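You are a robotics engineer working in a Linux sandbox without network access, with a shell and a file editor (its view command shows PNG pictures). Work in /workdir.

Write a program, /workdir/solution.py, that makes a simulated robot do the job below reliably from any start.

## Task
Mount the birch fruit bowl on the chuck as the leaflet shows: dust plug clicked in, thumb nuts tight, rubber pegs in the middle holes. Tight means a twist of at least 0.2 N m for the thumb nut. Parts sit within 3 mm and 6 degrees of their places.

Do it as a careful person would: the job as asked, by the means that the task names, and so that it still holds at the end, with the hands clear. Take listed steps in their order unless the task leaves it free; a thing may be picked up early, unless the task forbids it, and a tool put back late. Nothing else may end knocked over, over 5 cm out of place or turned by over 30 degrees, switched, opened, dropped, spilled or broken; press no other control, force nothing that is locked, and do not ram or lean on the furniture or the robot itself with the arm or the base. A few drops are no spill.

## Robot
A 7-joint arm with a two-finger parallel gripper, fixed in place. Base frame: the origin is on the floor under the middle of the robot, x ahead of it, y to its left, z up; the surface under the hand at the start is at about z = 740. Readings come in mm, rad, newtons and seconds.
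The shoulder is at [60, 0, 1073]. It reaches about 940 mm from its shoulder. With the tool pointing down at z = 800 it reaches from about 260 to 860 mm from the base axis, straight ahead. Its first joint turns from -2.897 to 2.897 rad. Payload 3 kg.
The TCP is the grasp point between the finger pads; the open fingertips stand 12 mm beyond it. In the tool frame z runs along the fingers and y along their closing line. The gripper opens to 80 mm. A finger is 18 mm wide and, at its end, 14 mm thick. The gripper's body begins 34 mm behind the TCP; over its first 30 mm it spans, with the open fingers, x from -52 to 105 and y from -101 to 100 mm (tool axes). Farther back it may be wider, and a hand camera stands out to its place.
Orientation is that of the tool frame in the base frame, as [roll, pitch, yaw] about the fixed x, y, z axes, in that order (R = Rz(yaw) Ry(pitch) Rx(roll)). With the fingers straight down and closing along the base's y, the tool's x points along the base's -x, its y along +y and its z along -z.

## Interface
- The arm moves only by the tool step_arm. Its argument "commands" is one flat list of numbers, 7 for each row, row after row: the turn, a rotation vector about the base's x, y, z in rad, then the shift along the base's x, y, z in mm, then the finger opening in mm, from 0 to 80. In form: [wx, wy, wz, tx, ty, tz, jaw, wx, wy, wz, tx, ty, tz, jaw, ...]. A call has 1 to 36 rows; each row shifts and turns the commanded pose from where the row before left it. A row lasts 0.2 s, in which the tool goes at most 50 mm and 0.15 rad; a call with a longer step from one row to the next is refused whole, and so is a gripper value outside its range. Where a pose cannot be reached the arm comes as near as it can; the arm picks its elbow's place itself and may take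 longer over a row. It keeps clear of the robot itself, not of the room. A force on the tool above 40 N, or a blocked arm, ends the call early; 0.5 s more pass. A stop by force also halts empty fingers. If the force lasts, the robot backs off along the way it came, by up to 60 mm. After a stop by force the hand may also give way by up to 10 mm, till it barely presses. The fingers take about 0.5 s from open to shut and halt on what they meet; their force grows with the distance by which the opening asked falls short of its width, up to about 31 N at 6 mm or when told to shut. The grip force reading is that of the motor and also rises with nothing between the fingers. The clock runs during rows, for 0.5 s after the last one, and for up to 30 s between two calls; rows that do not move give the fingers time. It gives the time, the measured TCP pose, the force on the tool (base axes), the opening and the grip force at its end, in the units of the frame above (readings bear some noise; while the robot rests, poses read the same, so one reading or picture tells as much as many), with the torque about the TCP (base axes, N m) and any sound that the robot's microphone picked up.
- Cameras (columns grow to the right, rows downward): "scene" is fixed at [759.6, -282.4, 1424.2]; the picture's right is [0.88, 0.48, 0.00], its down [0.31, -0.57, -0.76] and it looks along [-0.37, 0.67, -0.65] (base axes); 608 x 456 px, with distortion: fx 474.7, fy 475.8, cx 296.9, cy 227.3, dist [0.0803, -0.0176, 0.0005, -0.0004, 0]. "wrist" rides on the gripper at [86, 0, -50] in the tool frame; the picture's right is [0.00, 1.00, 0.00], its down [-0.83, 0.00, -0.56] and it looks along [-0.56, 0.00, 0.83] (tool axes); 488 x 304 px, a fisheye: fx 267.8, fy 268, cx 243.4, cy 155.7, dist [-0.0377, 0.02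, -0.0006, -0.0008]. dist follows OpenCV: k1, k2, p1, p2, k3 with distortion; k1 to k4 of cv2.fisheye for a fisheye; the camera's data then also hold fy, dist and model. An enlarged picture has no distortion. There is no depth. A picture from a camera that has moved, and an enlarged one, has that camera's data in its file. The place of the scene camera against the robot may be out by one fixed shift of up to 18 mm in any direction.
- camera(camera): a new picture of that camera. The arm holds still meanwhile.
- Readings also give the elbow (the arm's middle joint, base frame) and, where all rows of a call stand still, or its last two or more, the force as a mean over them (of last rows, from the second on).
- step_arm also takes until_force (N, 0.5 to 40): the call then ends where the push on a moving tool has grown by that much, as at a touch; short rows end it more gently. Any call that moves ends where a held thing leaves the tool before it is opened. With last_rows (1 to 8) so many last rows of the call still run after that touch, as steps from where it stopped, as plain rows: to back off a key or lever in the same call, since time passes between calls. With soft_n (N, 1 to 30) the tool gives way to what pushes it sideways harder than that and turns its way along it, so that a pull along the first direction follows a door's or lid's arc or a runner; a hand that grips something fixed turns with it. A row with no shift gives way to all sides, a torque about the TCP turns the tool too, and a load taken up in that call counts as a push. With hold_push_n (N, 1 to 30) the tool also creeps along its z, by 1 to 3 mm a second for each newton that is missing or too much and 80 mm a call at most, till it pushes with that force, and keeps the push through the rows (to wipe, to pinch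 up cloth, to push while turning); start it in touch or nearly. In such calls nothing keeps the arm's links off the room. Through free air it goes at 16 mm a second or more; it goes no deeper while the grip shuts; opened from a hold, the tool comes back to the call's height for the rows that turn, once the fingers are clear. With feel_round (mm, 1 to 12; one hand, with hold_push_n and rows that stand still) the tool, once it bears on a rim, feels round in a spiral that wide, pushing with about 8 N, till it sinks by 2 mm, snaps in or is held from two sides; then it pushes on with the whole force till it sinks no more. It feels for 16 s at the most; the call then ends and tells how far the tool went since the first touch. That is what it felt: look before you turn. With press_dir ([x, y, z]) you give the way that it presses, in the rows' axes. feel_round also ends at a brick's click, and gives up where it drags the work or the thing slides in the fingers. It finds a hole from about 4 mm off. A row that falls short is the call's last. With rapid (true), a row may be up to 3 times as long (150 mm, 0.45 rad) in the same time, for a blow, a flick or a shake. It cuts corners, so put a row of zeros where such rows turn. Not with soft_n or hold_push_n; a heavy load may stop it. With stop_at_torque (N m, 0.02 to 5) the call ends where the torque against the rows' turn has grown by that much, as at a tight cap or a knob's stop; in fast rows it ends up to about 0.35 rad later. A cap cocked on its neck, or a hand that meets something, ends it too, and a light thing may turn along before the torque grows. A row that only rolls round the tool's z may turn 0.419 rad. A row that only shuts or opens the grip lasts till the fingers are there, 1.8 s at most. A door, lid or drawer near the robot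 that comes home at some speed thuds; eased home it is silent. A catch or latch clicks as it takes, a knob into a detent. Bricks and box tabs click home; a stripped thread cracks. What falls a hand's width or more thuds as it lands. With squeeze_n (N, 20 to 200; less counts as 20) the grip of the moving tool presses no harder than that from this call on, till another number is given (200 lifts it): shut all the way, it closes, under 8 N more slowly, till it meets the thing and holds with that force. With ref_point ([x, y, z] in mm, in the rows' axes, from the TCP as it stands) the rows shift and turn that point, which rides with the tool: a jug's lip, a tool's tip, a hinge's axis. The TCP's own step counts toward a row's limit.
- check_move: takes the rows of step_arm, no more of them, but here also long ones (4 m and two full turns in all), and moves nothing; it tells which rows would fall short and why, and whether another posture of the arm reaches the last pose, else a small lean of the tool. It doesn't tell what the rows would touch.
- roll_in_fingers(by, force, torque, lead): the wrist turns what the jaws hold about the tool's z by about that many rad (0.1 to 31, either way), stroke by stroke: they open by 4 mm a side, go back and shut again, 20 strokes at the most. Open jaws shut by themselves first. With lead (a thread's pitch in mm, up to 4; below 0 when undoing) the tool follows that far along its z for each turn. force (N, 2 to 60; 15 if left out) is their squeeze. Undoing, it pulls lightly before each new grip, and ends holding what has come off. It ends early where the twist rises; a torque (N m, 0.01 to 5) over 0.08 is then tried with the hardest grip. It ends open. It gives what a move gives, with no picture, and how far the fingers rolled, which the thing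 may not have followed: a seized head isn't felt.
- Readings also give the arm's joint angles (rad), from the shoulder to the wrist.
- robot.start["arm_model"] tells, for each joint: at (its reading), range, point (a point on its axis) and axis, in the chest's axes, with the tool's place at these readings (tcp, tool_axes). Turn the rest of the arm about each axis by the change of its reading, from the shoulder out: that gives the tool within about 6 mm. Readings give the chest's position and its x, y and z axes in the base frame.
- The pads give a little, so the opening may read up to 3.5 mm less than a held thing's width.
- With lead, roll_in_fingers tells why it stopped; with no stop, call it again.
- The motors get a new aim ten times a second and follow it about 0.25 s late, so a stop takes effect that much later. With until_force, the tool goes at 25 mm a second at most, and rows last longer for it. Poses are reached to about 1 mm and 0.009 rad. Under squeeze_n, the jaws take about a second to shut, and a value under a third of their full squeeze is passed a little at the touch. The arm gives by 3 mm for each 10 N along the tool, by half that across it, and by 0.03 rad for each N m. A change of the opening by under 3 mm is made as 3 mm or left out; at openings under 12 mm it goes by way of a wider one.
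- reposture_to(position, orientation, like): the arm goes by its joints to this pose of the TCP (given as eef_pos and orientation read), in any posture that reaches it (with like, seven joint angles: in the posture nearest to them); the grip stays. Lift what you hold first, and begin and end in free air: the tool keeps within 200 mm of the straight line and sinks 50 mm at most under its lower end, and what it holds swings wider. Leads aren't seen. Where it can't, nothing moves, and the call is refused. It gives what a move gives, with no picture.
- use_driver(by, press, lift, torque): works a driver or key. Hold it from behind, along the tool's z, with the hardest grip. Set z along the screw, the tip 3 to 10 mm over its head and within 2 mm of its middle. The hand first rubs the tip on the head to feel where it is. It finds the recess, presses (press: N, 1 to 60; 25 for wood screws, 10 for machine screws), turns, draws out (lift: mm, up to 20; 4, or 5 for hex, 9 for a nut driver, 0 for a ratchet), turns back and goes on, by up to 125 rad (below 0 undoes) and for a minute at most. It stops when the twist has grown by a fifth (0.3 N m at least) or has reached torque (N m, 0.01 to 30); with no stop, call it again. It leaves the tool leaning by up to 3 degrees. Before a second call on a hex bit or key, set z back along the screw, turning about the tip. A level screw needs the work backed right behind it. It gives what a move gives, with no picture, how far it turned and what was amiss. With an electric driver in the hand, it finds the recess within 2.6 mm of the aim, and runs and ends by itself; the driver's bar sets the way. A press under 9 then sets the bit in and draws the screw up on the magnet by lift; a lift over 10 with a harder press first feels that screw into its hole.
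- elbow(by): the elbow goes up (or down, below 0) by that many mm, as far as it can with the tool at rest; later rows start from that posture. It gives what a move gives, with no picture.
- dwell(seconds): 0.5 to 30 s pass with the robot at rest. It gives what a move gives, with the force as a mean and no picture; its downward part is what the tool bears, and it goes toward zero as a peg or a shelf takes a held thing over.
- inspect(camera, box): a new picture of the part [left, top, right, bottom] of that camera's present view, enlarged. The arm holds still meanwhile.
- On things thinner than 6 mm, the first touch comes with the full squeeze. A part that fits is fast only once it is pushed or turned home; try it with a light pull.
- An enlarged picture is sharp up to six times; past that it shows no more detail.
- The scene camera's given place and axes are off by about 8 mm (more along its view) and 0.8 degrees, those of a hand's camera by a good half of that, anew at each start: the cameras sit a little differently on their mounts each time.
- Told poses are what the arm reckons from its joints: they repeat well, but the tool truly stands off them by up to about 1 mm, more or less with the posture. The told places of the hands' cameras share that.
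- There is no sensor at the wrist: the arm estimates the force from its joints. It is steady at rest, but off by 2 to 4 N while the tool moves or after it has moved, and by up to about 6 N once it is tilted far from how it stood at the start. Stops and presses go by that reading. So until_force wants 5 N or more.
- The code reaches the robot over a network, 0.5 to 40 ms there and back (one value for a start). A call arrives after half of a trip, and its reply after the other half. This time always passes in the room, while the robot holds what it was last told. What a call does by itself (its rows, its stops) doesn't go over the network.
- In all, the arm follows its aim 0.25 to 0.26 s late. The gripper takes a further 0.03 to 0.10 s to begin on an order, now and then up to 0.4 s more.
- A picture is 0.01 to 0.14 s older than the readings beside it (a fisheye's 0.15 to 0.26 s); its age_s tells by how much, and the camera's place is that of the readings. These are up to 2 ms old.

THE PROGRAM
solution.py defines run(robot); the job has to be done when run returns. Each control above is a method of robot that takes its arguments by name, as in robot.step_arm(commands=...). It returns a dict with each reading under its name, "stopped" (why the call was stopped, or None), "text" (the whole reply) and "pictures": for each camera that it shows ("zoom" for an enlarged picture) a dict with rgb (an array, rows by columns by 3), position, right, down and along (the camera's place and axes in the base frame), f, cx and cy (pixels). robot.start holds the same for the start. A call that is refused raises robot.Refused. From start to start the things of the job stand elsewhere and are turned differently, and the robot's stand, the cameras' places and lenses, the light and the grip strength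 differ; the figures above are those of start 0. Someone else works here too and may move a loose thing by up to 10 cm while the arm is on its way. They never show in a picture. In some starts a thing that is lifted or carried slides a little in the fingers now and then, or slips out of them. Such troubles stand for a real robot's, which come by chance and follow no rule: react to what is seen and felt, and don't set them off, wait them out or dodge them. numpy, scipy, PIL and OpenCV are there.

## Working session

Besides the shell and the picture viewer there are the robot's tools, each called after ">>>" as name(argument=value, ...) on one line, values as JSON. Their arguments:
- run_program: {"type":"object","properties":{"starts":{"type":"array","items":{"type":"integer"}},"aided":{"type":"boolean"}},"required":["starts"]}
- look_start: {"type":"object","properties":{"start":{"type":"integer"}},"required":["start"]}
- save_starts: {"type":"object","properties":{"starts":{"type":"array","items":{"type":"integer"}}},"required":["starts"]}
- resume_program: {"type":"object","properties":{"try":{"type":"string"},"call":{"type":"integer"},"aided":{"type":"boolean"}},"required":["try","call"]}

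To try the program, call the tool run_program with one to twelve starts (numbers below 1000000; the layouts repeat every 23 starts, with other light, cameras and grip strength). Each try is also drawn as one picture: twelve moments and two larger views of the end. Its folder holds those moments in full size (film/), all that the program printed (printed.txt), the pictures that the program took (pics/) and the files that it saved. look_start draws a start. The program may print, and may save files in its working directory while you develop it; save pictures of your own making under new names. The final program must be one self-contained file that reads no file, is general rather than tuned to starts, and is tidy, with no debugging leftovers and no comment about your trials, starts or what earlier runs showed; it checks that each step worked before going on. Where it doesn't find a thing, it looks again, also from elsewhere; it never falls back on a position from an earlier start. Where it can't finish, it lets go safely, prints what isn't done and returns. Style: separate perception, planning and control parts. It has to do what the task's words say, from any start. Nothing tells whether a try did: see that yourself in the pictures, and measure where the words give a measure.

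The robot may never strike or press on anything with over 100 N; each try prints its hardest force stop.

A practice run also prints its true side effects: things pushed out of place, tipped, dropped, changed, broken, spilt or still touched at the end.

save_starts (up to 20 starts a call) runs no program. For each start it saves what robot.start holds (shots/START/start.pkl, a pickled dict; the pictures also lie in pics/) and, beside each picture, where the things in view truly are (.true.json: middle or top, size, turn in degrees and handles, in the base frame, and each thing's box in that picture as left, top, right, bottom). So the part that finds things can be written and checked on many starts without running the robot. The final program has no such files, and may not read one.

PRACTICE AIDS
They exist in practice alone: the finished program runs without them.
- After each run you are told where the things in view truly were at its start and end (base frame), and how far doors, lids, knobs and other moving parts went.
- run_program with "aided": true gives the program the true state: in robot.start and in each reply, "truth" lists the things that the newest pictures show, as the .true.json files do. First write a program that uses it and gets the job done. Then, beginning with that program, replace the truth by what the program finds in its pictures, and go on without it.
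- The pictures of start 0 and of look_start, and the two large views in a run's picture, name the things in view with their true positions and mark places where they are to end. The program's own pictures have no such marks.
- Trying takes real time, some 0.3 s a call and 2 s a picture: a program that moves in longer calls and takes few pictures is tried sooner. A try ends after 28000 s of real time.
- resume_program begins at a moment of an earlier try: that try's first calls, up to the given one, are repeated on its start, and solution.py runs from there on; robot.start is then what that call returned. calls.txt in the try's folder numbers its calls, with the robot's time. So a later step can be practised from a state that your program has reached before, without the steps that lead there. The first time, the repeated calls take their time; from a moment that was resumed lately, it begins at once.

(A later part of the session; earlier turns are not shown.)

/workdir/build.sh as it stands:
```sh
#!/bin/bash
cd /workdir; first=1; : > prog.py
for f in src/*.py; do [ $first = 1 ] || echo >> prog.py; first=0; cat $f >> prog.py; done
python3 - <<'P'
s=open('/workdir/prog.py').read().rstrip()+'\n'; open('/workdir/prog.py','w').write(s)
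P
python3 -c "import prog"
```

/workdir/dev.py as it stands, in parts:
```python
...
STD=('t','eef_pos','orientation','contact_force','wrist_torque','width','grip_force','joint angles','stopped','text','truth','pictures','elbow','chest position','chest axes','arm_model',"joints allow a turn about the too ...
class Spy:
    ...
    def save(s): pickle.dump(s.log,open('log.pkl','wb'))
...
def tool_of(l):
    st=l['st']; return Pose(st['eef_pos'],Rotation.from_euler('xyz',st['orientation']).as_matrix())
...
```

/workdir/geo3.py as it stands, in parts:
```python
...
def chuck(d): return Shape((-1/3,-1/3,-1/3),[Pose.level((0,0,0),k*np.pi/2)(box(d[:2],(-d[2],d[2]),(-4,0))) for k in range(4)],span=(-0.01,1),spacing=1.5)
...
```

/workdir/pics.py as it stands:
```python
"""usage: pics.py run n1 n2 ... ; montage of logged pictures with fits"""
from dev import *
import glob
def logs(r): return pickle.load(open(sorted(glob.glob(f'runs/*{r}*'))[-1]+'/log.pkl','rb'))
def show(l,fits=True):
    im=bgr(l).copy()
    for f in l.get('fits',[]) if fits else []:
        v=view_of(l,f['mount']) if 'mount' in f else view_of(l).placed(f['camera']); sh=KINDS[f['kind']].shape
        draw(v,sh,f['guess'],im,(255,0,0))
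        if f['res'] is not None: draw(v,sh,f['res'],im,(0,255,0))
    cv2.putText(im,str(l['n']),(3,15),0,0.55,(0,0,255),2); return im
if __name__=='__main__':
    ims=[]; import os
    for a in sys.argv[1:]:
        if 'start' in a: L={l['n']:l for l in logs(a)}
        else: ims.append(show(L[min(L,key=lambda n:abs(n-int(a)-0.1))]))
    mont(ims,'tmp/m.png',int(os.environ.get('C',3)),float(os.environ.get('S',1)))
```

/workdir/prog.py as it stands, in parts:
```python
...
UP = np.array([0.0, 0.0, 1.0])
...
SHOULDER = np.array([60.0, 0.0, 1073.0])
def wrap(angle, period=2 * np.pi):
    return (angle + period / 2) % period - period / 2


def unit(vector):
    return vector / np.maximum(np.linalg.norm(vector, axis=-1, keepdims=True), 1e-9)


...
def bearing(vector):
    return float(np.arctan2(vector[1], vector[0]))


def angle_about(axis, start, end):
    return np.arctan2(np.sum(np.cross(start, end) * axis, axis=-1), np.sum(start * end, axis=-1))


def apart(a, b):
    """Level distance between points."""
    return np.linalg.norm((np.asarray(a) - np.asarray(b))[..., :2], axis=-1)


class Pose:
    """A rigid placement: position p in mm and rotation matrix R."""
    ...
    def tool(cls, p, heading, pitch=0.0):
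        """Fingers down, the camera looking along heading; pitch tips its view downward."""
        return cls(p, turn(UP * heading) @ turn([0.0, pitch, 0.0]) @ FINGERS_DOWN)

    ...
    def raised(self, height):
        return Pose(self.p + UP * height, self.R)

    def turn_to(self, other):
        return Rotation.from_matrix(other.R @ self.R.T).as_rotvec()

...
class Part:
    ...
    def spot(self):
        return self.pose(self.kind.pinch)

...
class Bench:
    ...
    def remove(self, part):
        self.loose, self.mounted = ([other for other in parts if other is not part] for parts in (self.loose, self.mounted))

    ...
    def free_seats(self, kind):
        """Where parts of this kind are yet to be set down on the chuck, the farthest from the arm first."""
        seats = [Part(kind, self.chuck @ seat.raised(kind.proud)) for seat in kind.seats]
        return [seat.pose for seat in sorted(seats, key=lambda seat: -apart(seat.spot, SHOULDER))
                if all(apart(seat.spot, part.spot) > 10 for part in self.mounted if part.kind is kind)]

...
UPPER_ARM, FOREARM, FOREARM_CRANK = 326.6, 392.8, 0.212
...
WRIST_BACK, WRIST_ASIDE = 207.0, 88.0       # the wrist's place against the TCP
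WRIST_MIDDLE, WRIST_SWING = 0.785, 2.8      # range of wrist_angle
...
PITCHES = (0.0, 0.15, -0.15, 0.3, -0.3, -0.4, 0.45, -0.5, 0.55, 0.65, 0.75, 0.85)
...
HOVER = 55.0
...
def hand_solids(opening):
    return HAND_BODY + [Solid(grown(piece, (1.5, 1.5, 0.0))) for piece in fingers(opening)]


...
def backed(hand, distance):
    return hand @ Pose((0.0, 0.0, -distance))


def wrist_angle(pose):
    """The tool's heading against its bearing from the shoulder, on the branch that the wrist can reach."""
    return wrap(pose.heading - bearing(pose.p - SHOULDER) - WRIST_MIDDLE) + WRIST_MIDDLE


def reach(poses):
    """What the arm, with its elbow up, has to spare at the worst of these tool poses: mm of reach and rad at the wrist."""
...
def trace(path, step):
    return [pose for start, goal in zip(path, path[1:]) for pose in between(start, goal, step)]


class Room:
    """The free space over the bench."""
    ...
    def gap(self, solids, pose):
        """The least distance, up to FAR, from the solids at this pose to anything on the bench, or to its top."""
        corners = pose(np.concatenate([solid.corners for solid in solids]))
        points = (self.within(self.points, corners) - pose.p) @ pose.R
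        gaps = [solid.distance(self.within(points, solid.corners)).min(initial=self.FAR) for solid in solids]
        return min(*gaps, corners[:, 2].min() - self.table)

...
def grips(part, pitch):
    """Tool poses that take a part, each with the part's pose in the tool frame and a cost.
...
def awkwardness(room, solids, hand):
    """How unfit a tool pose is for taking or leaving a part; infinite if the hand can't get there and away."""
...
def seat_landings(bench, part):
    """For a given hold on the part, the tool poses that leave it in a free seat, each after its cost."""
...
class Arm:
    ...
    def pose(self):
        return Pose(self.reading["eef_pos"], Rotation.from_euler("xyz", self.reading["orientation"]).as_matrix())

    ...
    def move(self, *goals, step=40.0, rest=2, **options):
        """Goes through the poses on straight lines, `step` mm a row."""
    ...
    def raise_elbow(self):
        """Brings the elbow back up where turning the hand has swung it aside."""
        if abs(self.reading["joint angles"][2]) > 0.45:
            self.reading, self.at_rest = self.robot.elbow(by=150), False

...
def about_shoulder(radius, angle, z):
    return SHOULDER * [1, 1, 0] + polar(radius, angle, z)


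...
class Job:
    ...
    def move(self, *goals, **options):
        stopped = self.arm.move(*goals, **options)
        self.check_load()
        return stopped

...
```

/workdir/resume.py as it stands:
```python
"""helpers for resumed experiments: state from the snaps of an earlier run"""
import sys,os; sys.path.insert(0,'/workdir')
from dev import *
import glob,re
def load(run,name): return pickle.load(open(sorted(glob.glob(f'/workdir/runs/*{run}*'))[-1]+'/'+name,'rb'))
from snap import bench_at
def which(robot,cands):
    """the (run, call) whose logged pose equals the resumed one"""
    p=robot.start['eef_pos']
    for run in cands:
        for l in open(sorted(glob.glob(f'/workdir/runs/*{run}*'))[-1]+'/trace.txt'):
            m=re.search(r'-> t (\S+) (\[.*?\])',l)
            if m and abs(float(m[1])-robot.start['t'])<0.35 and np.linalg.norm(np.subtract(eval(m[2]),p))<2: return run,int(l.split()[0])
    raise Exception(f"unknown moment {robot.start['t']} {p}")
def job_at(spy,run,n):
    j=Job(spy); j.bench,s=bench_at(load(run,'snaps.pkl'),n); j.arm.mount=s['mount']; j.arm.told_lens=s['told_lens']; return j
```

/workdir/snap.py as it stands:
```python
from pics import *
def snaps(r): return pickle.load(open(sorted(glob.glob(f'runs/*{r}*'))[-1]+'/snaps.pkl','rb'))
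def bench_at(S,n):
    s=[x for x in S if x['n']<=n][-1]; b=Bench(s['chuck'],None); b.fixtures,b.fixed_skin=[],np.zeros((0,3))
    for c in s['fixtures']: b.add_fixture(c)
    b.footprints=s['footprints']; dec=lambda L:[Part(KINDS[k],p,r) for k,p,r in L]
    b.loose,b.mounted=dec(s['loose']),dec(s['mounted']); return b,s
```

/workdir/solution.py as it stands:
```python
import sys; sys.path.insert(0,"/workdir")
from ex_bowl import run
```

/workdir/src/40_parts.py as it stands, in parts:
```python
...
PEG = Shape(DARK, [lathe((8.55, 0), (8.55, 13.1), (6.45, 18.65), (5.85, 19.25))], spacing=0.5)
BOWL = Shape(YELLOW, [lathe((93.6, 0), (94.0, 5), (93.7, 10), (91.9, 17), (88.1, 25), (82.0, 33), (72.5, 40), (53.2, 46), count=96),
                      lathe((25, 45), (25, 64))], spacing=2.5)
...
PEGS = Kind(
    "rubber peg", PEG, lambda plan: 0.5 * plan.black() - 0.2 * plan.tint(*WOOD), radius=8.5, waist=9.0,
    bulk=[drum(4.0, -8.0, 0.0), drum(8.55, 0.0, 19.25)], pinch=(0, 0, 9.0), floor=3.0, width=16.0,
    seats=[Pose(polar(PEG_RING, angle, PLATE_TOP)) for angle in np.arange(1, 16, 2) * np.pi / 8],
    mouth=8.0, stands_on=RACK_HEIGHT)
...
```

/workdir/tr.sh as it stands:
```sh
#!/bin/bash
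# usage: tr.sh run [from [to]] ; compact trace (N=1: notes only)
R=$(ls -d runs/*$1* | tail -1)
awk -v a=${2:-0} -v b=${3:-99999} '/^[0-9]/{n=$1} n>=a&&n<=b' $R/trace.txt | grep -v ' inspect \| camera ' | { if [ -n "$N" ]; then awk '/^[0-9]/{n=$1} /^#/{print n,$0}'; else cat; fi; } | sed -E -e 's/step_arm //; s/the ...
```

```bash
cd /workdir && sed -i 's/lathe((93.6, 0), (94.0, 5), (93.7, 10), (91.9, 17), (88.1, 25), (82.0, 33), (72.5, 40), (53.2, 46), count=96)/lathe((94.0, 0), (94.4, 5), (94.1, 10), (92.3, 17), (88.4, 25), (82.3, 33), (72.7, 40), (53.4, 46), count=96)/' src/40_parts.py && ./build.sh
cat > t_lp.py <<'P'
from snap import *
import time
b,s=bench_at(snaps('032_start71'),591); peg=[p for p in b.loose if p.kind is PEGS][0]; print(peg.spot,peg.pose.R[:,2],[x.p for x in b.free_seats(PEGS)],b.chuck.p)
room=Room(b,peg); L=seat_landings(b,peg); sol=hand_solids(16+9); tk=hand_solids(32)
for pitch in PITCHES:
    for hand,held,c in grips(peg,pitch):
        a=awkwardness(room,tk,hand); o=[]
        if a<np.inf:
            for cost,h in L(held):
                ap=[*(backed(h,d) for d in np.linspace(0,HOVER,4)),*(backed(h,HOVER).raised(z) for z in (30.,70.))]; r=reach(ap)
                o.append(f"{r.length:.0f}/{r.angle:.1f}/{min(room.gap(sol,p) for p in ap):.0f}")
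            print(pitch,'head %.1f a %.0f'%(hand.heading,a),'landing tilt %.2f'%(np.pi-h.lean),*o if np.pi-h.lean<1.3 else [])
P
python3 t_lp.py
```

```text
[425.96 588.1  837.18] [-0.9   0.44  0.02] [array([428.55, 583.56, 829.08])] [388.89 487.53 821.08]
0.0 head 2.7 a 6 landing tilt 1.55
0.0 head -0.5 a 6 landing tilt 1.55
0.15 head 2.7 a 6 landing tilt 1.40
0.15 head -0.5 a 8 landing tilt 1.70
-0.15 head 2.7 a 8 landing tilt 1.70
-0.15 head -0.5 a 6 landing tilt 1.40
0.3 head 2.7 a 13 landing tilt 1.25 34/1.2/-22 -57/1.4/-23 -138/1.2/-55 -192/0.8/-66 -211/0.4/-66 -189/-0.0/-11 -133/-0.3/1 -51/-0.2/-15 40/-0.3/-23 119/-0.3/-22 78/-0.6/-26 90/-0.6/-28 78/-0.6/-29 92/-0.6/-33 71/-0.6/-26 116/1.1/-28
0.3 head -0.5 a 14 landing tilt 1.85
-0.3 head 2.7 a 18 landing tilt 1.85
-0.3 head -0.5 a 14 landing tilt 1.25 34/1.1/-23 -57/1.0/-23 -138/1.2/-55 -192/1.6/-66 -211/2.0/-66 -189/2.4/-11 -133/2.7/1 -51/2.6/-15 40/2.1/-23 119/1.8/-23 78/-0.6/-26 90/-0.6/-28 78/-0.6/-29 92/-0.6/-33 71/-0.6/-27 116/1.2/-28
-0.4 head -0.5 a 19 landing tilt 1.15 42/1.1/-20 -45/1.0/-18 -123/1.3/-41 -175/1.6/-65 -192/2.0/-65 -172/2.4/-2 -118/2.7/2 -39/2.5/-13 48/2.0/-18 118/1.7/-23 83/-0.5/-23 89/-0.4/-23 76/-0.5/-26 91/-0.4/-26 76/-0.5/-22 120/1.2/-24
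0.45 head 2.7 a 18 landing tilt 1.10 46/1.3/-23 -39/1.4/-16 -115/1.1/-33 -165/0.8/-58 -183/0.4/-60 -163/0.0/1 -110/-0.3/1 -33/-0.3/-12 52/-0.3/-16 118/-0.3/-22 84/-0.4/-23 89/-0.4/-23 75/-0.4/-23 91/-0.4/-23 77/-0.4/-23 119/1.2/-23
0.45 head -0.5 a 17 landing tilt 2.00
-0.5 head -0.5 a 22 landing tilt 1.05 50/1.1/-18 -33/1.0/-14 -107/1.3/-24 -156/1.6/-50 -173/2.0/-52 -154/2.4/2 -102/2.7/1 -27/2.4/-11 56/1.9/-14 118/1.6/-23 84/-0.4/-19 89/-0.3/-19 75/-0.3/-26 92/-0.3/-24 77/-0.4/-17 119/1.1/-24
0.55 head 2.7 a 18 landing tilt 1.00 54/1.3/-22 -27/1.3/-12 -98/1.1/-15 -147/0.8/-41 -163/0.4/-42 -145/0.0/1 -94/-0.3/1 -21/-0.3/-9 59/-0.3/-12 117/-0.3/-22 83/-0.3/-23 91/-0.2/-23 74/-0.3/-23 93/-0.2/-23 76/-0.2/-23 119/1.3/-23
0.65 head 2.7 a 19 landing tilt 0.90 61/1.3/-21 -14/1.3/-8 -82/1.1/-2 -127/0.8/-22 -142/0.4/-23 -125/0.1/1 -78/-0.3/1 -8/-0.3/-7 67/-0.3/-8 117/-0.2/-22 99/-0.2/-23 94/-0.1/-23 75/-0.1/-23 96/-0.1/-23 100/-0.1/-23 119/1.3/-23
```

```bash
cd /workdir && W=200 ./tr.sh 032_start73 96 118 | cut -c1-260; grep -n "^11[0-9] " runs/032_start73/trace.txt | grep -o "q7 [-0-9.]*" | tr '\n' ' '; C=3 python3 pics.py 032_start73 102 104 109 112
```

```text
96 6r d=[0.0,0.0,0.0] j=0 -> t 149.9 [473.8,-157.8,765.1] F [-1.2,-0.7,1.1] w 24.5 30.5 
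97 2r d=[-0.0,-0.5,11.9] j=0 -> t 150.8 [473.8,-157.8,776.2] F [-1.3,-1.8,-0.8] w 24.5 30.5 
98 10r d=[29.6,-147.2,18.7] j=0 -> t 153.4 [503.1,-305.6,795.0] F [-1.8,-2.9,-0.8] w 24.5 29.6 
99 5r d=[0.3,0.6,-18.1] j=0 -> t 154.9 [504.1,-304.5,777.4] F [-2.3,-0.7,0.0] w 24.5 30.3 
100 11r d=[-0.7,-0.5,-17.0] j=0 {'until_force': 7.0} -> t 157.2 [503.2,-305.9,764.8] F [-2.2,-0.4,1.2] w 24.5 30.2 ["stopped in row 9: FORCE"]
# LOWER short 2.9
101 2r d=[0.0,0.0,0.0] j=34 -> t 158.3 [503.2,-305.9,764.8] F [-1.7,-0.5,0.5] w 33.5 0.1 
102 5r d=[-7.5,-3.3,54.4] j=34 -> t 159.9 [495.6,-308.5,819.0] F [-2.0,-0.9,-0.7] w 33.5 0.0 
# SIGHT thumb nut True [ 503.75 -305.55 758.8 ] 0.0 0.98/1.00x1
# NEXT jaw plate [413. 58. 753.] 0.0 
104 14r d=[-82.7,366.4,-4.8] j=36 -> t 171.5 [413.1,57.8,814.4] F [-2.1,-0.3,1.3] w 36.6 0.0 
# SIGHT jaw plate True [412.65 56.62 754.52] 0.0 0.88/0.95x1
# PLAN c42 pitch 0.00 w 0.6 -> 0.00 w -0.7 lean 0.00 out 0 to [615. -75. 842.]
106 8r d=[-0.5,-1.2,-53.9] j=36 {'until_force': 7.0} -> t 175.8 [412.8,56.7,760.7] F [-1.1,-0.1,-0.6] w 36.6 0.1 
107 6r d=[0.0,0.0,0.0] j=0 -> t 177.7 [412.7,56.7,760.7] F [-1.2,-0.2,-0.6] w 26.7 29.9 
108 2r d=[0.0,0.0,0.0] j=36 -> t 178.9 [412.7,56.7,760.7] F [-1.4,-0.4,-0.5] w 36.6 0.1 
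109 5r d=[0.1,0.1,55.0] j=36 -> t 180.4 [412.4,56.5,815.2] F [-1.7,0.7,-1.5] w 36.6 0.0 
# PRINT Trouble: the fingers did not shut on a jaw plate.
# NEXT jaw plate [413. 57. 755.] 0.0 
110 29r d=[-13.4,-11.7,-0.0] j=36 -> t 197.1 [399.8,44.3,815.4] F [-1.8,-2.3,0.4] w 36.6 0.0 
# SIGHT jaw plate True [413.2 57.17 754.78] 0.0 0.98/1.00x1
# PLAN c26 pitch 0.30 w 3.8 -> 0.30 w 2.5 lean 0.00 out 0 to [614. -74. 845.]
112 8r d=[12.2,11.6,-52.5] j=36 {'until_force': 7.0} -> t 201.6 [412.1,55.1,762.7] F [-1.4,-2.1,0.6] w 36.6 0.0 
113 6r d=[0.0,0.0,0.0] j=0 -> t 203.5 [412.0,55.0,762.8] F [-1.1,-2.6,0.7] w 21.7 30.8 
114 3r d=[-0.0,0.9,12.1] j=0 -> t 204.7 [412.5,56.1,775.3] F [-0.7,-1.6,-2.8] w 21.7 30.7 
115 19r d=[201.3,-130.3,106.3] j=0 -> t 208.4 [580.6,-53.0,901.7] F [-1.9,-0.7,-2.7] w 21.7 30.4 ['out of reach,approached as far as the arm can: row 15 (row 15: joint 5,6 at its end (1 is at the shou
# PRINT Trouble: the arm stopped on its way: out of reach.
# PRINT Trouble: there is no free place on the table.
# PRINT Trouble: there is no free place on the table.
# PRINT Trouble: there is no free place on the table.
# PRINT Trouble: there is no free place on the table.
# PRINT Trouble: there is no free place on the table.
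# PRINT Trouble: there is no free place on the table.
# PRINT Stopped: too many tries have failed. Not done: jaw plate,thumb nut,rubber peg,fruit bowl.
116 7r d=[0.0,0.0,-163.2] j=0 {'until_force': 7.0} -> t 210.9 [580.7,-53.5,866.5] F [-1.6,1.6,-3.4] w 21.7 30.9 ["stopped in row 2: FORCE"]
117 2r d=[0.0,0.0,0.0] j=38 -> t 212.1 [580.8,-53.5,866.6] F [-1.5,1.6,-0.7] w 37.8 0.0 
118 4r d=[0.0,0.0,80.0] j=38 -> t 213.0 [580.3,-52.8,907.0] F [-1.8,-0.8,-0.1] w 37.8 0.1 ['out of reach,approached as far as the arm can: row 2 (row 2: joint 5,6 at its end (1 is at the shoulder); sh
q7 -2.81 q7 -3.084 q7 -3.084 q7 -3.037 q7 0.234 q7 0.148 q7 0.148 q7 0.239 
```

View /workdir/tmp/m.png

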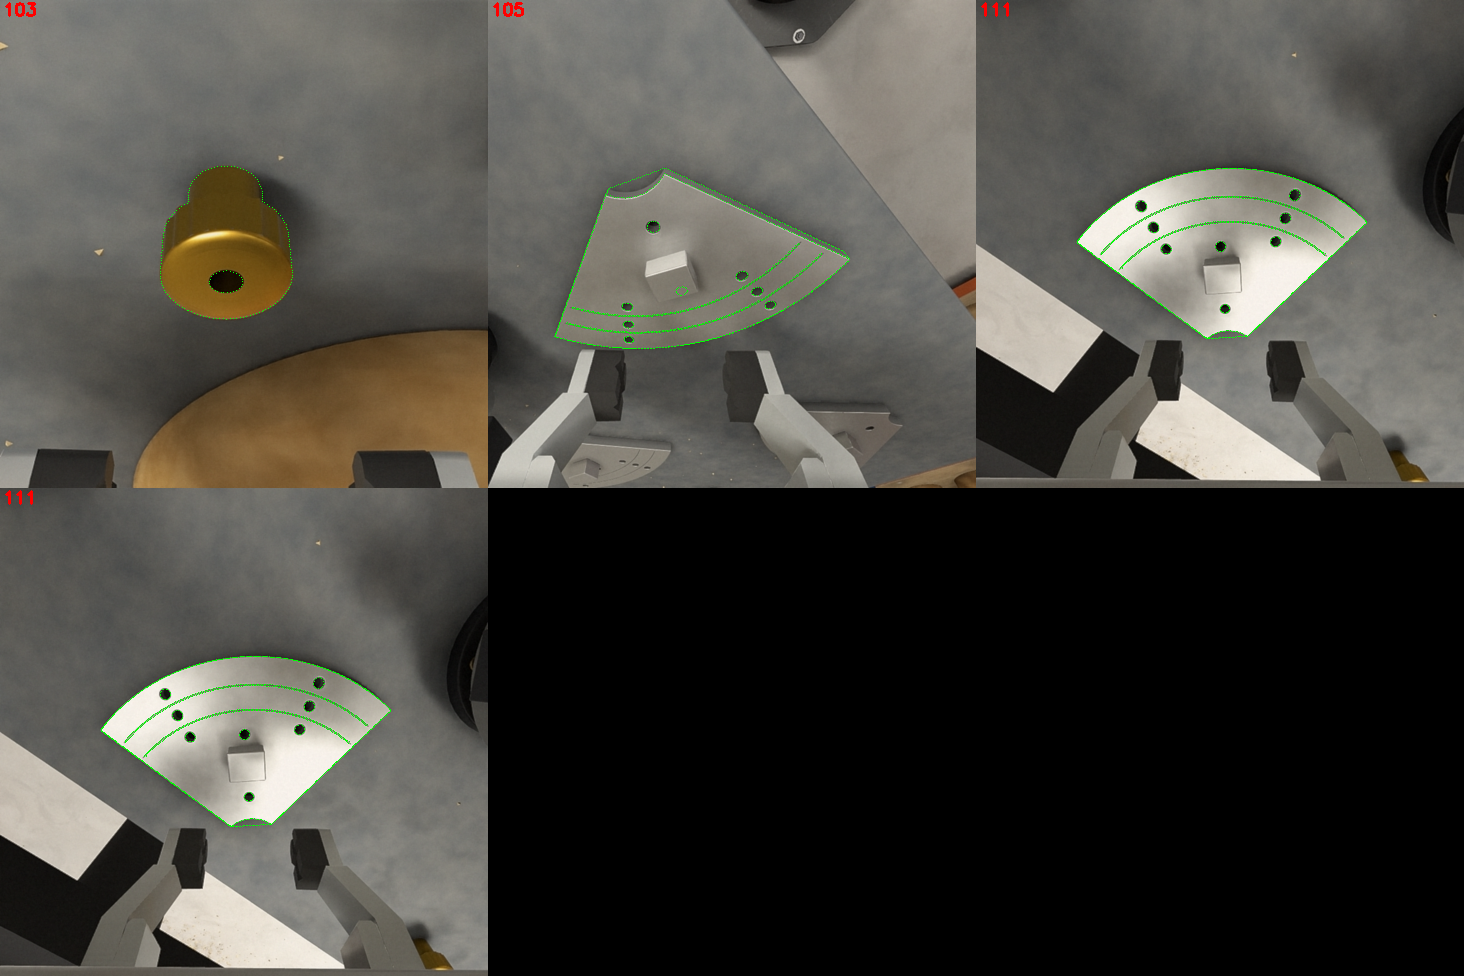

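```bash
cd /workdir && cat > t_sk.py <<'P'
from snap import *
import sys
b,s=bench_at(snaps(sys.argv[1]),int(sys.argv[2])); x,y=map(float,sys.argv[3:5])
part=min(b.loose,key=lambda p:apart(p.spot,[x,y,0])); print('chuck',b.chuck.p,b.chuck.yaw,[(p.kind.name[-4:],p.spot[:2].round().tolist()) for p in b.loose+b.mounted if p.kind is not PEGS],part.pose.yaw)
room=Room(b,part); sol=hand_solids(part.kind.width+TAKE_SLACK)
for pitch in sorted(PITCHES):
    o=[]
    for h,held,c in grips(part,pitch):
        if c: continue
        ap=[*(backed(h,d) for d in np.linspace(0,HOVER,4)),*(backed(h,HOVER).raised(z) for z in (30.,70.))]; r=reach(ap)
        o.append(f"w{wrist_angle(h):4.1f} {r.length:3.0f}/{r.angle:4.1f}/{min(room.gap(sol,p) for p in ap):3.0f}")
    print(f'{pitch:5.2f}',' | '.join(o))
P
python3 t_sk.py 032_start73 103 413 58
```

```text
chuck [569.21 -29.61 820.48] 0.7850203789651646 [('bowl', [607.0, -193.0]), ('late', [413.0, 58.0]), ('late', [722.0, 331.0]), ('late', [455.0, 298.0]), (' nut', [459.0, -257.0]), (' nut', [381.0, -172.0]), (' nut', [377.0, -272.0]), ('late', [657.0, 157.0]), (' nut', [504.0, -306.0]), ('plug', [569.0, -30.0])] 1.0665355418772928
-0.50 w 0.9  20/ 0.0/ -4 | w 2.5  61/ 0.7/-23 | w-2.2  58/ 0.0/-16 | w-0.7  17/-0.1/ -2
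-0.40 w 0.9  19/ 0.1/ -7 | w 2.5  55/ 0.7/-22 | w-2.2  53/-0.0/-16 | w-0.7  16/ 0.0/  8
-0.30 w 0.9  20/ 0.2/-10 | w 2.5  49/ 0.7/-17 | w-2.2  46/-0.1/-16 | w-0.7  15/ 0.2/  8
-0.15 w 0.9  22/ 0.7/-16 | w 2.5  39/ 0.7/-15 | w-2.2  37/-0.2/-16 | w-0.7  20/-0.2/  9
 0.00 w 0.9  29/ 0.6/-16 | w 2.5  29/ 0.6/-12 | w-2.2  29/-0.2/-16 | w-0.7  29/ 0.6/  9
 0.15 w 0.9  37/ 0.8/-16 | w 2.5  20/ 0.4/-10 | w-2.2  22/ 0.1/-16 | w-0.7  39/ 0.8/  9
 0.30 w 0.9  46/ 1.0/-16 | w 2.5  15/-0.2/  2 | w-2.2  20/ 0.2/-10 | w-0.7  49/ 1.0/  8
 0.45 w 0.9  55/ 1.2/-16 | w 2.5  16/-0.0/  8 | w-2.2  20/ 0.1/ -5 | w-0.7  58/ 1.2/ -5
 0.55 w 0.9  61/ 1.3/-16 | w 2.5  22/-0.2/  8 | w-2.2  20/-0.1/ -2 | w-0.7  64/ 1.3/-12
 0.65 w 0.9  66/ 1.4/-14 | w 2.5  21/-0.3/  8 | w-2.2  20/-0.2/  1 | w-0.7  70/ 1.5/-16
 0.75 w 0.9  71/ 1.5/-13 | w 2.5  21/-0.4/  8 | w-2.2  21/-0.3/  4 | w-0.7  76/ 1.6/-23
 0.85 w 0.9  77/ 1.6/-13 | w 2.5  21/-0.5/  1 | w-2.2  35/-0.4/  1 | w-0.7  82/ 1.7/-37
```

```bash
cd /workdir
python3 - <<'P'
from pics import *
for R in sorted(glob.glob('runs/03[12]_*')+glob.glob('runs/024_*')):
    try: L=pickle.load(open(R+'/log.pkl','rb')) if '03' in R[:8] else None
    except Exception as e: L=None
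    if not L: continue
    Q=np.array([l['st']['joint angles'] for l in L]); print(R[-2:],Q.min(0),Q.max(0),[l['n'] for l in L if abs(l['st']['joint angles'][2])>0.8 or abs(l['st']['joint angles'][4])>1.6][:12])
P
grep "^11[58] " runs/032_start73/trace.txt | cut -c150-700
cat > ex_post.py <<'P'
from resume import *
def run(robot):
    s=Spy(robot); j=job_at(s,'032_start73',115); arm=j.arm; arm.opening=0.0
    def show(t): print(t,arm.pose.p,arm.reading['joint angles'],arm.reading['t'],[l[:200] for l in arm.reading['text'].split('\n') if l.split(':')[0] not in STD])
    show('start')
    arm.reading=s.elbow(by=150); show('elbow')
    arm.move(arm.pose.raised(200)); show('rise')
    home=Pose.tool(about_shoulder(450,0,1100),0.0)
    arm.reading=s.reposture_to(position=home.p.tolist(),orientation=Rotation.from_matrix(home.R).as_euler('xyz').tolist(),like=[0,-0.22,0,2.27,0,1.09,0]); show('repost')
    s.save()
P
echo 'import sys; sys.path.insert(0,"/workdir")
from ex_post import run' > solution.py
```

```text
69 [ 0.02 -0.32 -0.23  1.12 -0.59  0.2  -2.98] [1.28 1.07 0.75 2.71 0.37 1.69 1.38] []
79 [-0.67 -0.56 -0.82  1.14 -0.76  0.13 -3.15] [0.56 0.94 0.32 2.88 1.96 1.66 1.58] [1, 145]
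70 [-0.28 -0.46 -0.29  1.05 -0.73  0.24 -2.99] [1.25 1.07 0.64 2.74 0.26 1.64 1.79] []
71 [ 0.21 -0.56 -0.23  1.03 -2.72  0.24 -2.94] [1.51 1.15 0.76 2.75 0.37 1.66 1.45] [127]
72 [ 0.22 -0.45 -0.51  1.11 -0.96 -0.08 -3.04] [1.4  0.91 0.64 2.83 1.22 1.67 1.42] []
73 [-0.36 -0.65 -0.62  1.69 -2.85 -0.58 -3.16] [0.45 0.52 0.03 2.85 0.63 1.49 1.41] [119]
74 [-0.35 -0.47 -0.29  1.16 -2.84  0.15 -3.04] [1.15 1.01 1.01 2.81 1.31 1.64 1.7 ] [106, 417]
75 [-2.15 -1.39 -0.81  1.25 -0.87  0.15 -3.2 ] [0.85 0.98 2.26 3.02 0.79 1.64 1.85] [38, 73, 74, 78, 85, 91, 98, 102, 350, 355]
76 [ 0.21 -0.32 -0.52  0.99 -1.15  0.03 -3.62] [1.46 1.18 0.53 2.44 0.81 1.64 1.36] []
77 [ 0.04 -0.38 -0.35  0.94 -0.74  0.19 -3.03] [1.35 1.15 0.73 2.66 1.29 1.67 1.34] []
78 [ 0.21 -0.31 -0.46  0.9  -1.12 -0.4  -2.97] [1.31 1.12 0.52 2.63 0.78 1.82 1.55] []
80 [-0.2  -0.4  -0.48  1.04 -2.69  0.17 -3.01] [1.62 1.13 0.81 2.91 0.31 1.67 2.07] [138, 373]
 21.7 30.4 q7 0.234 ['out of reach, approached as far as the arm can: row 15 (row 15: joint 5, 6 at its end (1 is at the shoulder); short by 19.0 mm and 0.122 rad)']
0.1 q7 0.239 ['out of reach, approached as far as the arm can: row 2 (row 2: joint 5, 6 at its end (1 is at the shoulder); short by 40.0 mm and 0.0 rad)']
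```

>>> resume_program(try="032_start73", call=115)

```text
start 73: the program crashed; ended at 210 s after 4 calls; force stops 0; side effects: jaw plate is still touched; picture: runs/035_start73/film.png
truly, at the start (base frame, mm): jaw plate middle [416.0, 62.0, 750.0], turned 61.0 degrees; jaw plate middle [659.0, 161.0, 750.0], turned 77.0 degrees; jaw plate middle [718.0, 334.0, 750.0], turned 111.0 degrees; jaw plate middle [462.0, 295.0, 750.0], turned -5.0 degrees; rubber peg middle [495.0, -415.0, 761.0], turned -90.0 degrees; rubber peg middle [495.0, -461.0, 761.0], turned -90.0 degrees; rubber peg middle [545.0, -415.0, 761.0], turned -90.0 degrees; rubber peg middle [545.0, -461.0, 761.0], turned -90.0 degrees; rubber peg middle [595.0, -415.0, 761.0], turned -90.0 degrees; rubber peg middle [595.0, -461.0, 761.0], turned -90.0 degrees; rubber peg middle [645.0, -415.0, 761.0], turned -90.0 degrees; rubber peg middle [645.0, -461.0, 761.0], turned -90.0 degrees; birch fruit bowl middle [609.0, -194.0, 772.0], turned -87.0 degrees; dust plug middle [404.0, -121.0, 753.0], turned -46.0 degrees; thumb nut middle [382.0, -173.0, 752.0], turned -90.0 degrees; thumb nut middle [474.0, -159.0, 752.0], turned -95.0 degrees
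truly, at the end (base frame, mm): jaw plate middle [588.0, -57.0, 898.0], turned -30.0 degrees; jaw plate middle [659.0, 161.0, 750.0], turned 77.0 degrees; jaw plate middle [718.0, 334.0, 750.0], turned 111.0 degrees; jaw plate middle [462.0, 295.0, 750.0], turned -5.0 degrees; rubber peg middle [495.0, -415.0, 761.0], turned -90.0 degrees; rubber peg middle [495.0, -461.0, 761.0], turned -90.0 degrees; rubber peg middle [545.0, -415.0, 761.0], turned -90.0 degrees; rubber peg middle [545.0, -461.0, 761.0], turned -90.0 degrees; rubber peg middle [595.0, -415.0, 761.0], turned -90.0 degrees; rubber peg middle [595.0, -461.0, 761.0], turned -90.0 degrees; rubber peg middle [645.0, -415.0, 761.0], turned -90.0 degrees; rubber peg middle [645.0, -461.0, 761.0], turned -90.0 degrees; birch fruit bowl middle [609.0, -194.0, 772.0], turned -87.0 degrees; dust plug middle [570.0, -30.0, 820.0], turned -68.0 degrees; thumb nut middle [382.0, -173.0, 752.0], turned -90.0 degrees; thumb nut middle [503.0, -306.0, 752.0], turned -88.0 degrees
start [580.9 -53.1 901.7] [0.428, 0.522, -0.604, 1.864, -2.847, -0.574, 0.234] 208.4 ['out of reach, approached as far as the arm can: row 15 (row 15: joint 5, 6 at its end (1 is at the shoulder); short by 19.0 mm and 0.122 rad)']
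elbow [581.  -53.3 902.2] [0.436, 0.518, -0.611, 1.869, -2.85, -0.569, 0.237] 209.5 ['out of reach, approached as far as the arm can: row 1']
rise [580.3 -52.5 909.2] [0.449, 0.499, -0.623, 1.88, -2.857, -0.567, 0.243] 210.2 ['out of reach, approached as far as the arm can: row 1 (row 1: joint 5, 6 at its end (1 is at the shoulder); short by 33.0 mm and 0.017 rad)']
Traceback (most recent call last):
  File "/workdir/ex_post.py", line 9, in run
    arm.reading=s.reposture_to(position=home.p.tolist(),orientation=Rotation.from_matrix(home.R).as_euler('xyz').tolist(),like=[0,-0.22,0,2.27,0,1.09,0]); show('repost')
                ~~~~~~~~~~~~~~^^^^^^^^^^^^^^^^^^^^^^^^^^^^^^^^^^^^^^^^^^^^^^^^^^^^^^^^^^^^^^^^^^^^^^^^^^^^^^^^^^^^^^^^^^^^^^^^^^^^^^^^^^^^^^^^^^^^^^^^^^^
  File "/workdir/dev.py", line 11, in call
    r=getattr(s.r,name)(**k); s.n+=1
Refused: it found no way there; nothing moved
```

```bash
cd /workdir && cat > ex_post.py <<'P'
from resume import *
def run(robot):
    s=Spy(robot); j=job_at(s,'032_start73',114); arm=j.arm; arm.opening=0.0
    def show(t): print(t,arm.pose.p,arm.reading['joint angles'],arm.reading['t'],[l[:100] for l in arm.reading['text'].split('\n') if l.split(':')[0] not in STD])
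    show('start'); a=arm.pose
    part=min(j.bench.loose,key=lambda p:apart(p.spot,a.p)); j.bench.remove(part)
    g=Pose.tool([614,-74,882],bearing(np.array([614,-74,0])-SHOULDER)+2.5,0.3)
    def chk(name,path,step=40.):
        P=[a]+trace([a]+path,step); rows=[np.r_[x.turn_to(y),y.p-x.p,0] for x,y in zip(P,P[1:])]
        if len(rows)>36: P=P[::2]+P[-1:]; rows=[np.r_[x.turn_to(y),y.p-x.p,0] for x,y in zip(P,P[1:])]
        r=s.check_move(commands=np.ravel(rows).tolist()); print(name,len(rows),{k:v for k,v in r.items() if k!='text'},r['text'][:330])
    up=a.raised(110); flat=lambda p:Pose.tool(p.p,p.heading)
    chk('direct',[up,g]); chk('coarse',[up,g],150.); chk('flat first',[up,flat(up),g]); chk('flat both',[up,flat(up),flat(g),g])
    chk('high',[a.raised(300),g.raised(200),g]); chk('out',[up,Pose(g.p,up.R),g])
    arm.move(a.raised(200)); show('rise')
    for home in (Pose.tool(about_shoulder(450,0,1100),0.0),g.raised(100)):
      for like in ([0,-0.22,0,2.27,0,1.09,0],None):
        try: arm.reading=s.reposture_to(position=home.p.tolist(),orientation=Rotation.from_matrix(home.R).as_euler('xyz').tolist(),**(dict(like=like) if like else {})); show('repost'); break
        except robot.Refused as e: print(e)
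    s.save()
P
```

```text
(no output)
```

>>> resume_program(try="032_start73", call=114)

```text
start 73: the program crashed; ended at 205 s after 7 calls; force stops 0; side effects: jaw plate is still touched; picture: runs/036_start73/film.png
truly, at the start (base frame, mm): jaw plate middle [416.0, 62.0, 750.0], turned 61.0 degrees; jaw plate middle [659.0, 161.0, 750.0], turned 77.0 degrees; jaw plate middle [718.0, 334.0, 750.0], turned 111.0 degrees; jaw plate middle [462.0, 295.0, 750.0], turned -5.0 degrees; rubber peg middle [495.0, -415.0, 761.0], turned -90.0 degrees; rubber peg middle [495.0, -461.0, 761.0], turned -90.0 degrees; rubber peg middle [545.0, -415.0, 761.0], turned -90.0 degrees; rubber peg middle [545.0, -461.0, 761.0], turned -90.0 degrees; rubber peg middle [595.0, -415.0, 761.0], turned -90.0 degrees; rubber peg middle [595.0, -461.0, 761.0], turned -90.0 degrees; rubber peg middle [645.0, -415.0, 761.0], turned -90.0 degrees; rubber peg middle [645.0, -461.0, 761.0], turned -90.0 degrees; birch fruit bowl middle [609.0, -194.0, 772.0], turned -87.0 degrees; dust plug middle [404.0, -121.0, 753.0], turned -46.0 degrees; thumb nut middle [382.0, -173.0, 752.0], turned -90.0 degrees; thumb nut middle [474.0, -159.0, 752.0], turned -95.0 degrees
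truly, at the end (base frame, mm): jaw plate middle [419.0, 62.0, 763.0], turned 45.0 degrees; jaw plate middle [659.0, 161.0, 750.0], turned 77.0 degrees; jaw plate middle [718.0, 334.0, 750.0], turned 111.0 degrees; jaw plate middle [462.0, 295.0, 750.0], turned -5.0 degrees; rubber peg middle [495.0, -415.0, 761.0], turned -90.0 degrees; rubber peg middle [495.0, -461.0, 761.0], turned -90.0 degrees; rubber peg middle [545.0, -415.0, 761.0], turned -90.0 degrees; rubber peg middle [545.0, -461.0, 761.0], turned -90.0 degrees; rubber peg middle [595.0, -415.0, 761.0], turned -90.0 degrees; rubber peg middle [595.0, -461.0, 761.0], turned -90.0 degrees; rubber peg middle [645.0, -415.0, 761.0], turned -90.0 degrees; rubber peg middle [645.0, -461.0, 761.0], turned -90.0 degrees; birch fruit bowl middle [609.0, -194.0, 772.0], turned -87.0 degrees; dust plug middle [570.0, -30.0, 820.0], turned -68.0 degrees; thumb nut middle [382.0, -173.0, 752.0], turned -90.0 degrees; thumb nut middle [503.0, -306.0, 752.0], turned -88.0 degrees
 at its end (1 is at the shoulder); short by 4.0 mm and 0.017 rad; another posture of the arm reaches the last pose)', 'pictures': {}} would fall short: row 12, 13 (row 12: joint 5, 6 at its end (1 is at the shoulder); short by 4.0 mm and 0.017 rad; another posture of the arm reaches the last pose)
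flat first 20 {'stopped': None, 'would fall short': 'row 6, 20 (row 6: joint 5, 6 at its end (1 is at the shoulder); short by 1.0 mm and 0.052 rad; another posture of the arm reaches the last pose)', 'pictures': {}} would fall short: row 6, 20 (row 6: joint 5, 6 at its end (1 is at the shoulder); short by 1.0 mm and 0.052 rad; another posture of the arm reaches the last pose)
flat both 21 {'stopped': None, 'would fall short': 'row 6, 8, 10, 12, 14, 15, 16, 17, 18 (row 6: joint 5, 6 at its end (1 is at the shoulder); short by 1.0 mm and 0.052 rad; another posture of the arm reaches the last pose)', 'pictures': {}} would fall short: row 6, 8, 10, 12, 14, 15, 16, 17, 18 (row 6: joint 5, 6 at its end (1 is at the shoulder); short by 1.0 mm and 0.052 rad; another posture of the arm reaches the last pose)
high 25 {'stopped': None, 'would fall short': 'row 6, 7, 8, 11, 16, 17, 18, 19, 20 (row 6: joint 5, 6 at its end (1 is at the shoulder); short by 37.0 mm and 0.0 rad; another posture of the arm reaches the last pose)', 'pictures': {}} would fall short: row 6, 7, 8, 11, 16, 17, 18, 19, 20 (row 6: joint 5, 6 at its end (1 is at the shoulder); short by 37.0 mm and 0.0 rad; another posture of the arm reaches the last pose)
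Traceback (most recent call last):
  File "/workdir/ex_post.py", line 14, in run
    chk('high',[a.raised(300),g.raised(200),g]); chk('out',[up,Pose(g.p,up.R),g])
                                                 ~~~^^^^^^^^^^^^^^^^^^^^^^^^^^^^^
  File "/workdir/ex_post.py", line 11, in chk
    r=s.check_move(commands=np.ravel(rows).tolist()); print(name,len(rows),{k:v for k,v in r.items() if k!='text'},r['text'][:330])
  File "/workdir/dev.py", line 11, in call
    r=getattr(s.r,name)(**k); s.n+=1
Refused: commands must be a list of 7 to 252 entries
```

```bash
cd /workdir && head -2 runs/036_start73/printed.txt | cut -c1-300; python3 - <<'P'
from pics import *
import prog
def model(pose):
    along=pose.R[:,2][None]; flange=pose.p[None]-WRIST_BACK*along-SHOULDER
    wrist = flange - WRIST_ASIDE * unit(flange * [1, 1, 0])
    for _ in range(3):
        stretch, outward = np.linalg.norm(wrist, axis=1), unit(wrist * [1, 1, 0])
        bend = np.arccos(np.clip((FOREARM ** 2 + stretch ** 2 - UPPER_ARM ** 2) / (2 * FOREARM * stretch), -1, 1))
        slope = (np.arcsin(wrist[:, 2] / stretch) - bend - FOREARM_CRANK)[:, None]
        forearm = outward * np.cos(slope) + UP * np.sin(slope)
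        hinge = unit(np.cross(forearm, along)); hinge *= np.sign(np.cross(outward, hinge)[:, 2:])
        wrist = flange - WRIST_ASIDE * np.cross(along, hinge)
    side=np.cross(UP,outward)
    return np.array([angle_about(hinge,forearm,along)[0],angle_about(forearm,side,hinge)[0],(along*side).sum(),wrap(angle_about(along,pose.R[:,1][None],hinge)-WRIST_MIDDLE)[0]])
for r,ns in (('032_start73',[105,111]),('032_start71',[127]),('032_start74',[106,417]),('032_start80',[138,373]),('031_start79',[145])):
    L={l['n']:l for l in logs(r)}
    for n in ns:
        T=tool_of(L[n]); print(r[-2:],n,'d %.0f z %.0f w %.1f tilt %.2f'%(apart(T.p,SHOULDER),T.p[2],wrist_angle(T),np.pi-T.lean),'q',np.array(L[n]['st']['joint angles']),'model bend,q5,side,swing',model(T),'risen',model(T.raised(70)))
P
grep "^11[0-4] " runs/032_start73/trace.txt | cut -c1-140
```

```text
start [412.6  56.1 775.3] [0.188, 0.414, -0.351, 2.798, -1.019, -0.438, -3.037] 204.7 []
direct 15 {'stopped': None, 'would fall short': 'row 14, 15 (row 14: joint 5, 6 at its end (1 is at the shoulder); short by 5.0 mm and 0.035 rad; another posture of the arm reaches the last pose)', 'pictures': {}} would fall short: row 14, 15 (row 14: joint 5, 6 at its end (1 is at the shoulder); sh
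73 105 d 358 z 814 w 0.6 tilt 0.00 q [ 0.2   0.09 -0.04  2.85  0.    0.21 -0.55] model bend,q5,side,swing [ 0.21 -0.01 -0.   -0.25] risen [ 0.46 -0.01 -0.   -0.24]
73 111 d 343 z 815 w 3.7 tilt 0.30 q [ 0.04  0.22 -0.3   2.85 -1.27 -0.32 -2.81] model bend,q5,side,swing [-0.27 -1.15  0.24  2.17] risen [ 0.18  0.91  0.14 -2.53]
71 127 d 457 z 809 w 3.0 tilt 0.65 q [ 0.61  0.32  0.27  2.46 -2.72  0.3  -0.39] model bend,q5,side,swing [-0.75  0.23 -0.15  2.32] risen [-0.56  0.33 -0.17  2.41]
74 106 d 410 z 805 w 3.1 tilt 0.75 q [-0.35  0.46  1.01  2.68 -2.84  0.56 -0.66] model bend,q5,side,swing [-1.07  0.07 -0.07  2.33] risen [-0.85  0.09 -0.07  2.35]
74 417 d 501 z 914 w 3.1 tilt 0.00 q [-0.18  0.18  0.93  2.38 -0.24  0.66 -2.91] model bend,q5,side,swing [ 0.64 -0.   -0.    2.3 ] risen [ 0.82 -0.   -0.    2.3 ]
80 138 d 406 z 808 w 2.9 tilt 0.65 q [ 0.81  0.22  0.18  2.62 -2.69  0.37 -0.28] model bend,q5,side,swing [-0.86  0.32 -0.24  2.24] risen [-0.63  0.48 -0.27  2.38]
80 373 d 519 z 913 w 3.1 tilt 0.00 q [ 0.24  0.23  0.81  2.32 -0.26  0.69 -2.91] model bend,q5,side,swing [0.67 0.   0.   2.31] risen [0.84 0.   0.   2.31]
79 145 d 353 z 817 w 0.6 tilt 0.41 q [ 0.52  0.14 -0.68  2.76  1.96  0.27 -2.33] model bend,q5,side,swing [-0.42 -0.93  0.32 -0.76] risen [0.18 1.44 0.18 1.08]
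110 step_arm 29r d=[-13.4, -11.7, -0.0] j=36  -> t 197.1 [399.8, 44.3, 815.4] [3.14, -0.3, 0.712] F [-1.8, -2.3, 0.4] T [0.25, -0.06, 0.17] 
111 inspect {'camera': 'wrist', 'box': [58, 0, 430, 293]}
112 step_arm 8r d=[12.2, 11.6, -52.5] j=36 {'until_force': 7.0} -> t 201.6 [412.1, 55.1, 762.7] [3.138, -0.3, 0.785] F [-1.4, -2.1, 0.6] T [
113 step_arm 6r d=[0.0, 0.0, 0.0] j=0  -> t 203.5 [412.0, 55.0, 762.8] [3.14, -0.3, 0.785] F [-1.1, -2.6, 0.7] T [0.13, -0.19, 0.01] w 21.7 
114 step_arm 3r d=[-0.0, 0.9, 12.1] j=0  -> t 204.7 [412.5, 56.1, 775.3] [3.14, -0.299, 0.785] F [-0.7, -1.6, -2.8] T [-0.09, -0.09, 0.1] w 
```

```bash
cd /workdir && cat > ex_post.py <<'P'
from resume import *
import time
def run(robot):
    s=Spy(robot); j=job_at(s,'032_start73',115); arm=j.arm; arm.opening=0.0
    def show(t): print(t,arm.pose.p,'w %.1f tilt %.2f'%(wrist_angle(arm.pose),np.pi-arm.pose.lean),arm.reading['joint angles'],arm.reading['t'],arm.width,[l[:100] for l in arm.reading['text'].split('\n') if l.split(':')[0] not in STD])
    a=arm.pose; b=bearing(a.p-SHOULDER); n=0
    for like in (1,0):
     for z,d in ((1100,520),(1000,520),(1200,450),(1100,650),(1100,380)):
      for w in (2.5,0.8,-0.8,3.3):
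        home=Pose.tool(about_shoulder(d,b,z),b+w); n+=1
        try:
            arm.reading=s.reposture_to(position=home.p.tolist(),orientation=Rotation.from_matrix(home.R).as_euler('xyz').tolist(),**(dict(like=[b,0,0,2.0,0,1.1,-w]) if like else {})); show(f'repost {n} {like} {z} {d} {w}')
            if abs(arm.reading['joint angles'][4])<1: return
        except robot.Refused as e: print(n,end=' ')
P
```

```text
(no output)
```

>>> resume_program(try="032_start73", call=115)

```text
start 73: the program ran to its end; ended at 210 s after 41 calls; force stops 0; side effects: jaw plate is still touched; picture: runs/037_start73/film.png
truly, at the start (base frame, mm): jaw plate middle [416.0, 62.0, 750.0], turned 61.0 degrees; jaw plate middle [659.0, 161.0, 750.0], turned 77.0 degrees; jaw plate middle [718.0, 334.0, 750.0], turned 111.0 degrees; jaw plate middle [462.0, 295.0, 750.0], turned -5.0 degrees; rubber peg middle [495.0, -415.0, 761.0], turned -90.0 degrees; rubber peg middle [495.0, -461.0, 761.0], turned -90.0 degrees; rubber peg middle [545.0, -415.0, 761.0], turned -90.0 degrees; rubber peg middle [545.0, -461.0, 761.0], turned -90.0 degrees; rubber peg middle [595.0, -415.0, 761.0], turned -90.0 degrees; rubber peg middle [595.0, -461.0, 761.0], turned -90.0 degrees; rubber peg middle [645.0, -415.0, 761.0], turned -90.0 degrees; rubber peg middle [645.0, -461.0, 761.0], turned -90.0 degrees; birch fruit bowl middle [609.0, -194.0, 772.0], turned -87.0 degrees; dust plug middle [404.0, -121.0, 753.0], turned -46.0 degrees; thumb nut middle [382.0, -173.0, 752.0], turned -90.0 degrees; thumb nut middle [474.0, -159.0, 752.0], turned -95.0 degrees
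truly, at the end (base frame, mm): jaw plate middle [589.0, -58.0, 890.0], turned -30.0 degrees; jaw plate middle [659.0, 161.0, 750.0], turned 77.0 degrees; jaw plate middle [718.0, 334.0, 750.0], turned 111.0 degrees; jaw plate middle [462.0, 295.0, 750.0], turned -5.0 degrees; rubber peg middle [495.0, -415.0, 761.0], turned -90.0 degrees; rubber peg middle [495.0, -461.0, 761.0], turned -90.0 degrees; rubber peg middle [545.0, -415.0, 761.0], turned -90.0 degrees; rubber peg middle [545.0, -461.0, 761.0], turned -90.0 degrees; rubber peg middle [595.0, -415.0, 761.0], turned -90.0 degrees; rubber peg middle [595.0, -461.0, 761.0], turned -90.0 degrees; rubber peg middle [645.0, -415.0, 761.0], turned -90.0 degrees; rubber peg middle [645.0, -461.0, 761.0], turned -90.0 degrees; birch fruit bowl middle [609.0, -194.0, 772.0], turned -87.0 degrees; dust plug middle [570.0, -30.0, 820.0], turned -68.0 degrees; thumb nut middle [382.0, -173.0, 752.0], turned -90.0 degrees; thumb nut middle [503.0, -306.0, 752.0], turned -88.0 degrees
1 2 3 4 5 6 7 8 9 10 11 12 13 14 15 16 17 18 19 20 21 22 23 24 25 26 27 28 29 30 31 32 33 34 35 36 37 38 39 40
```

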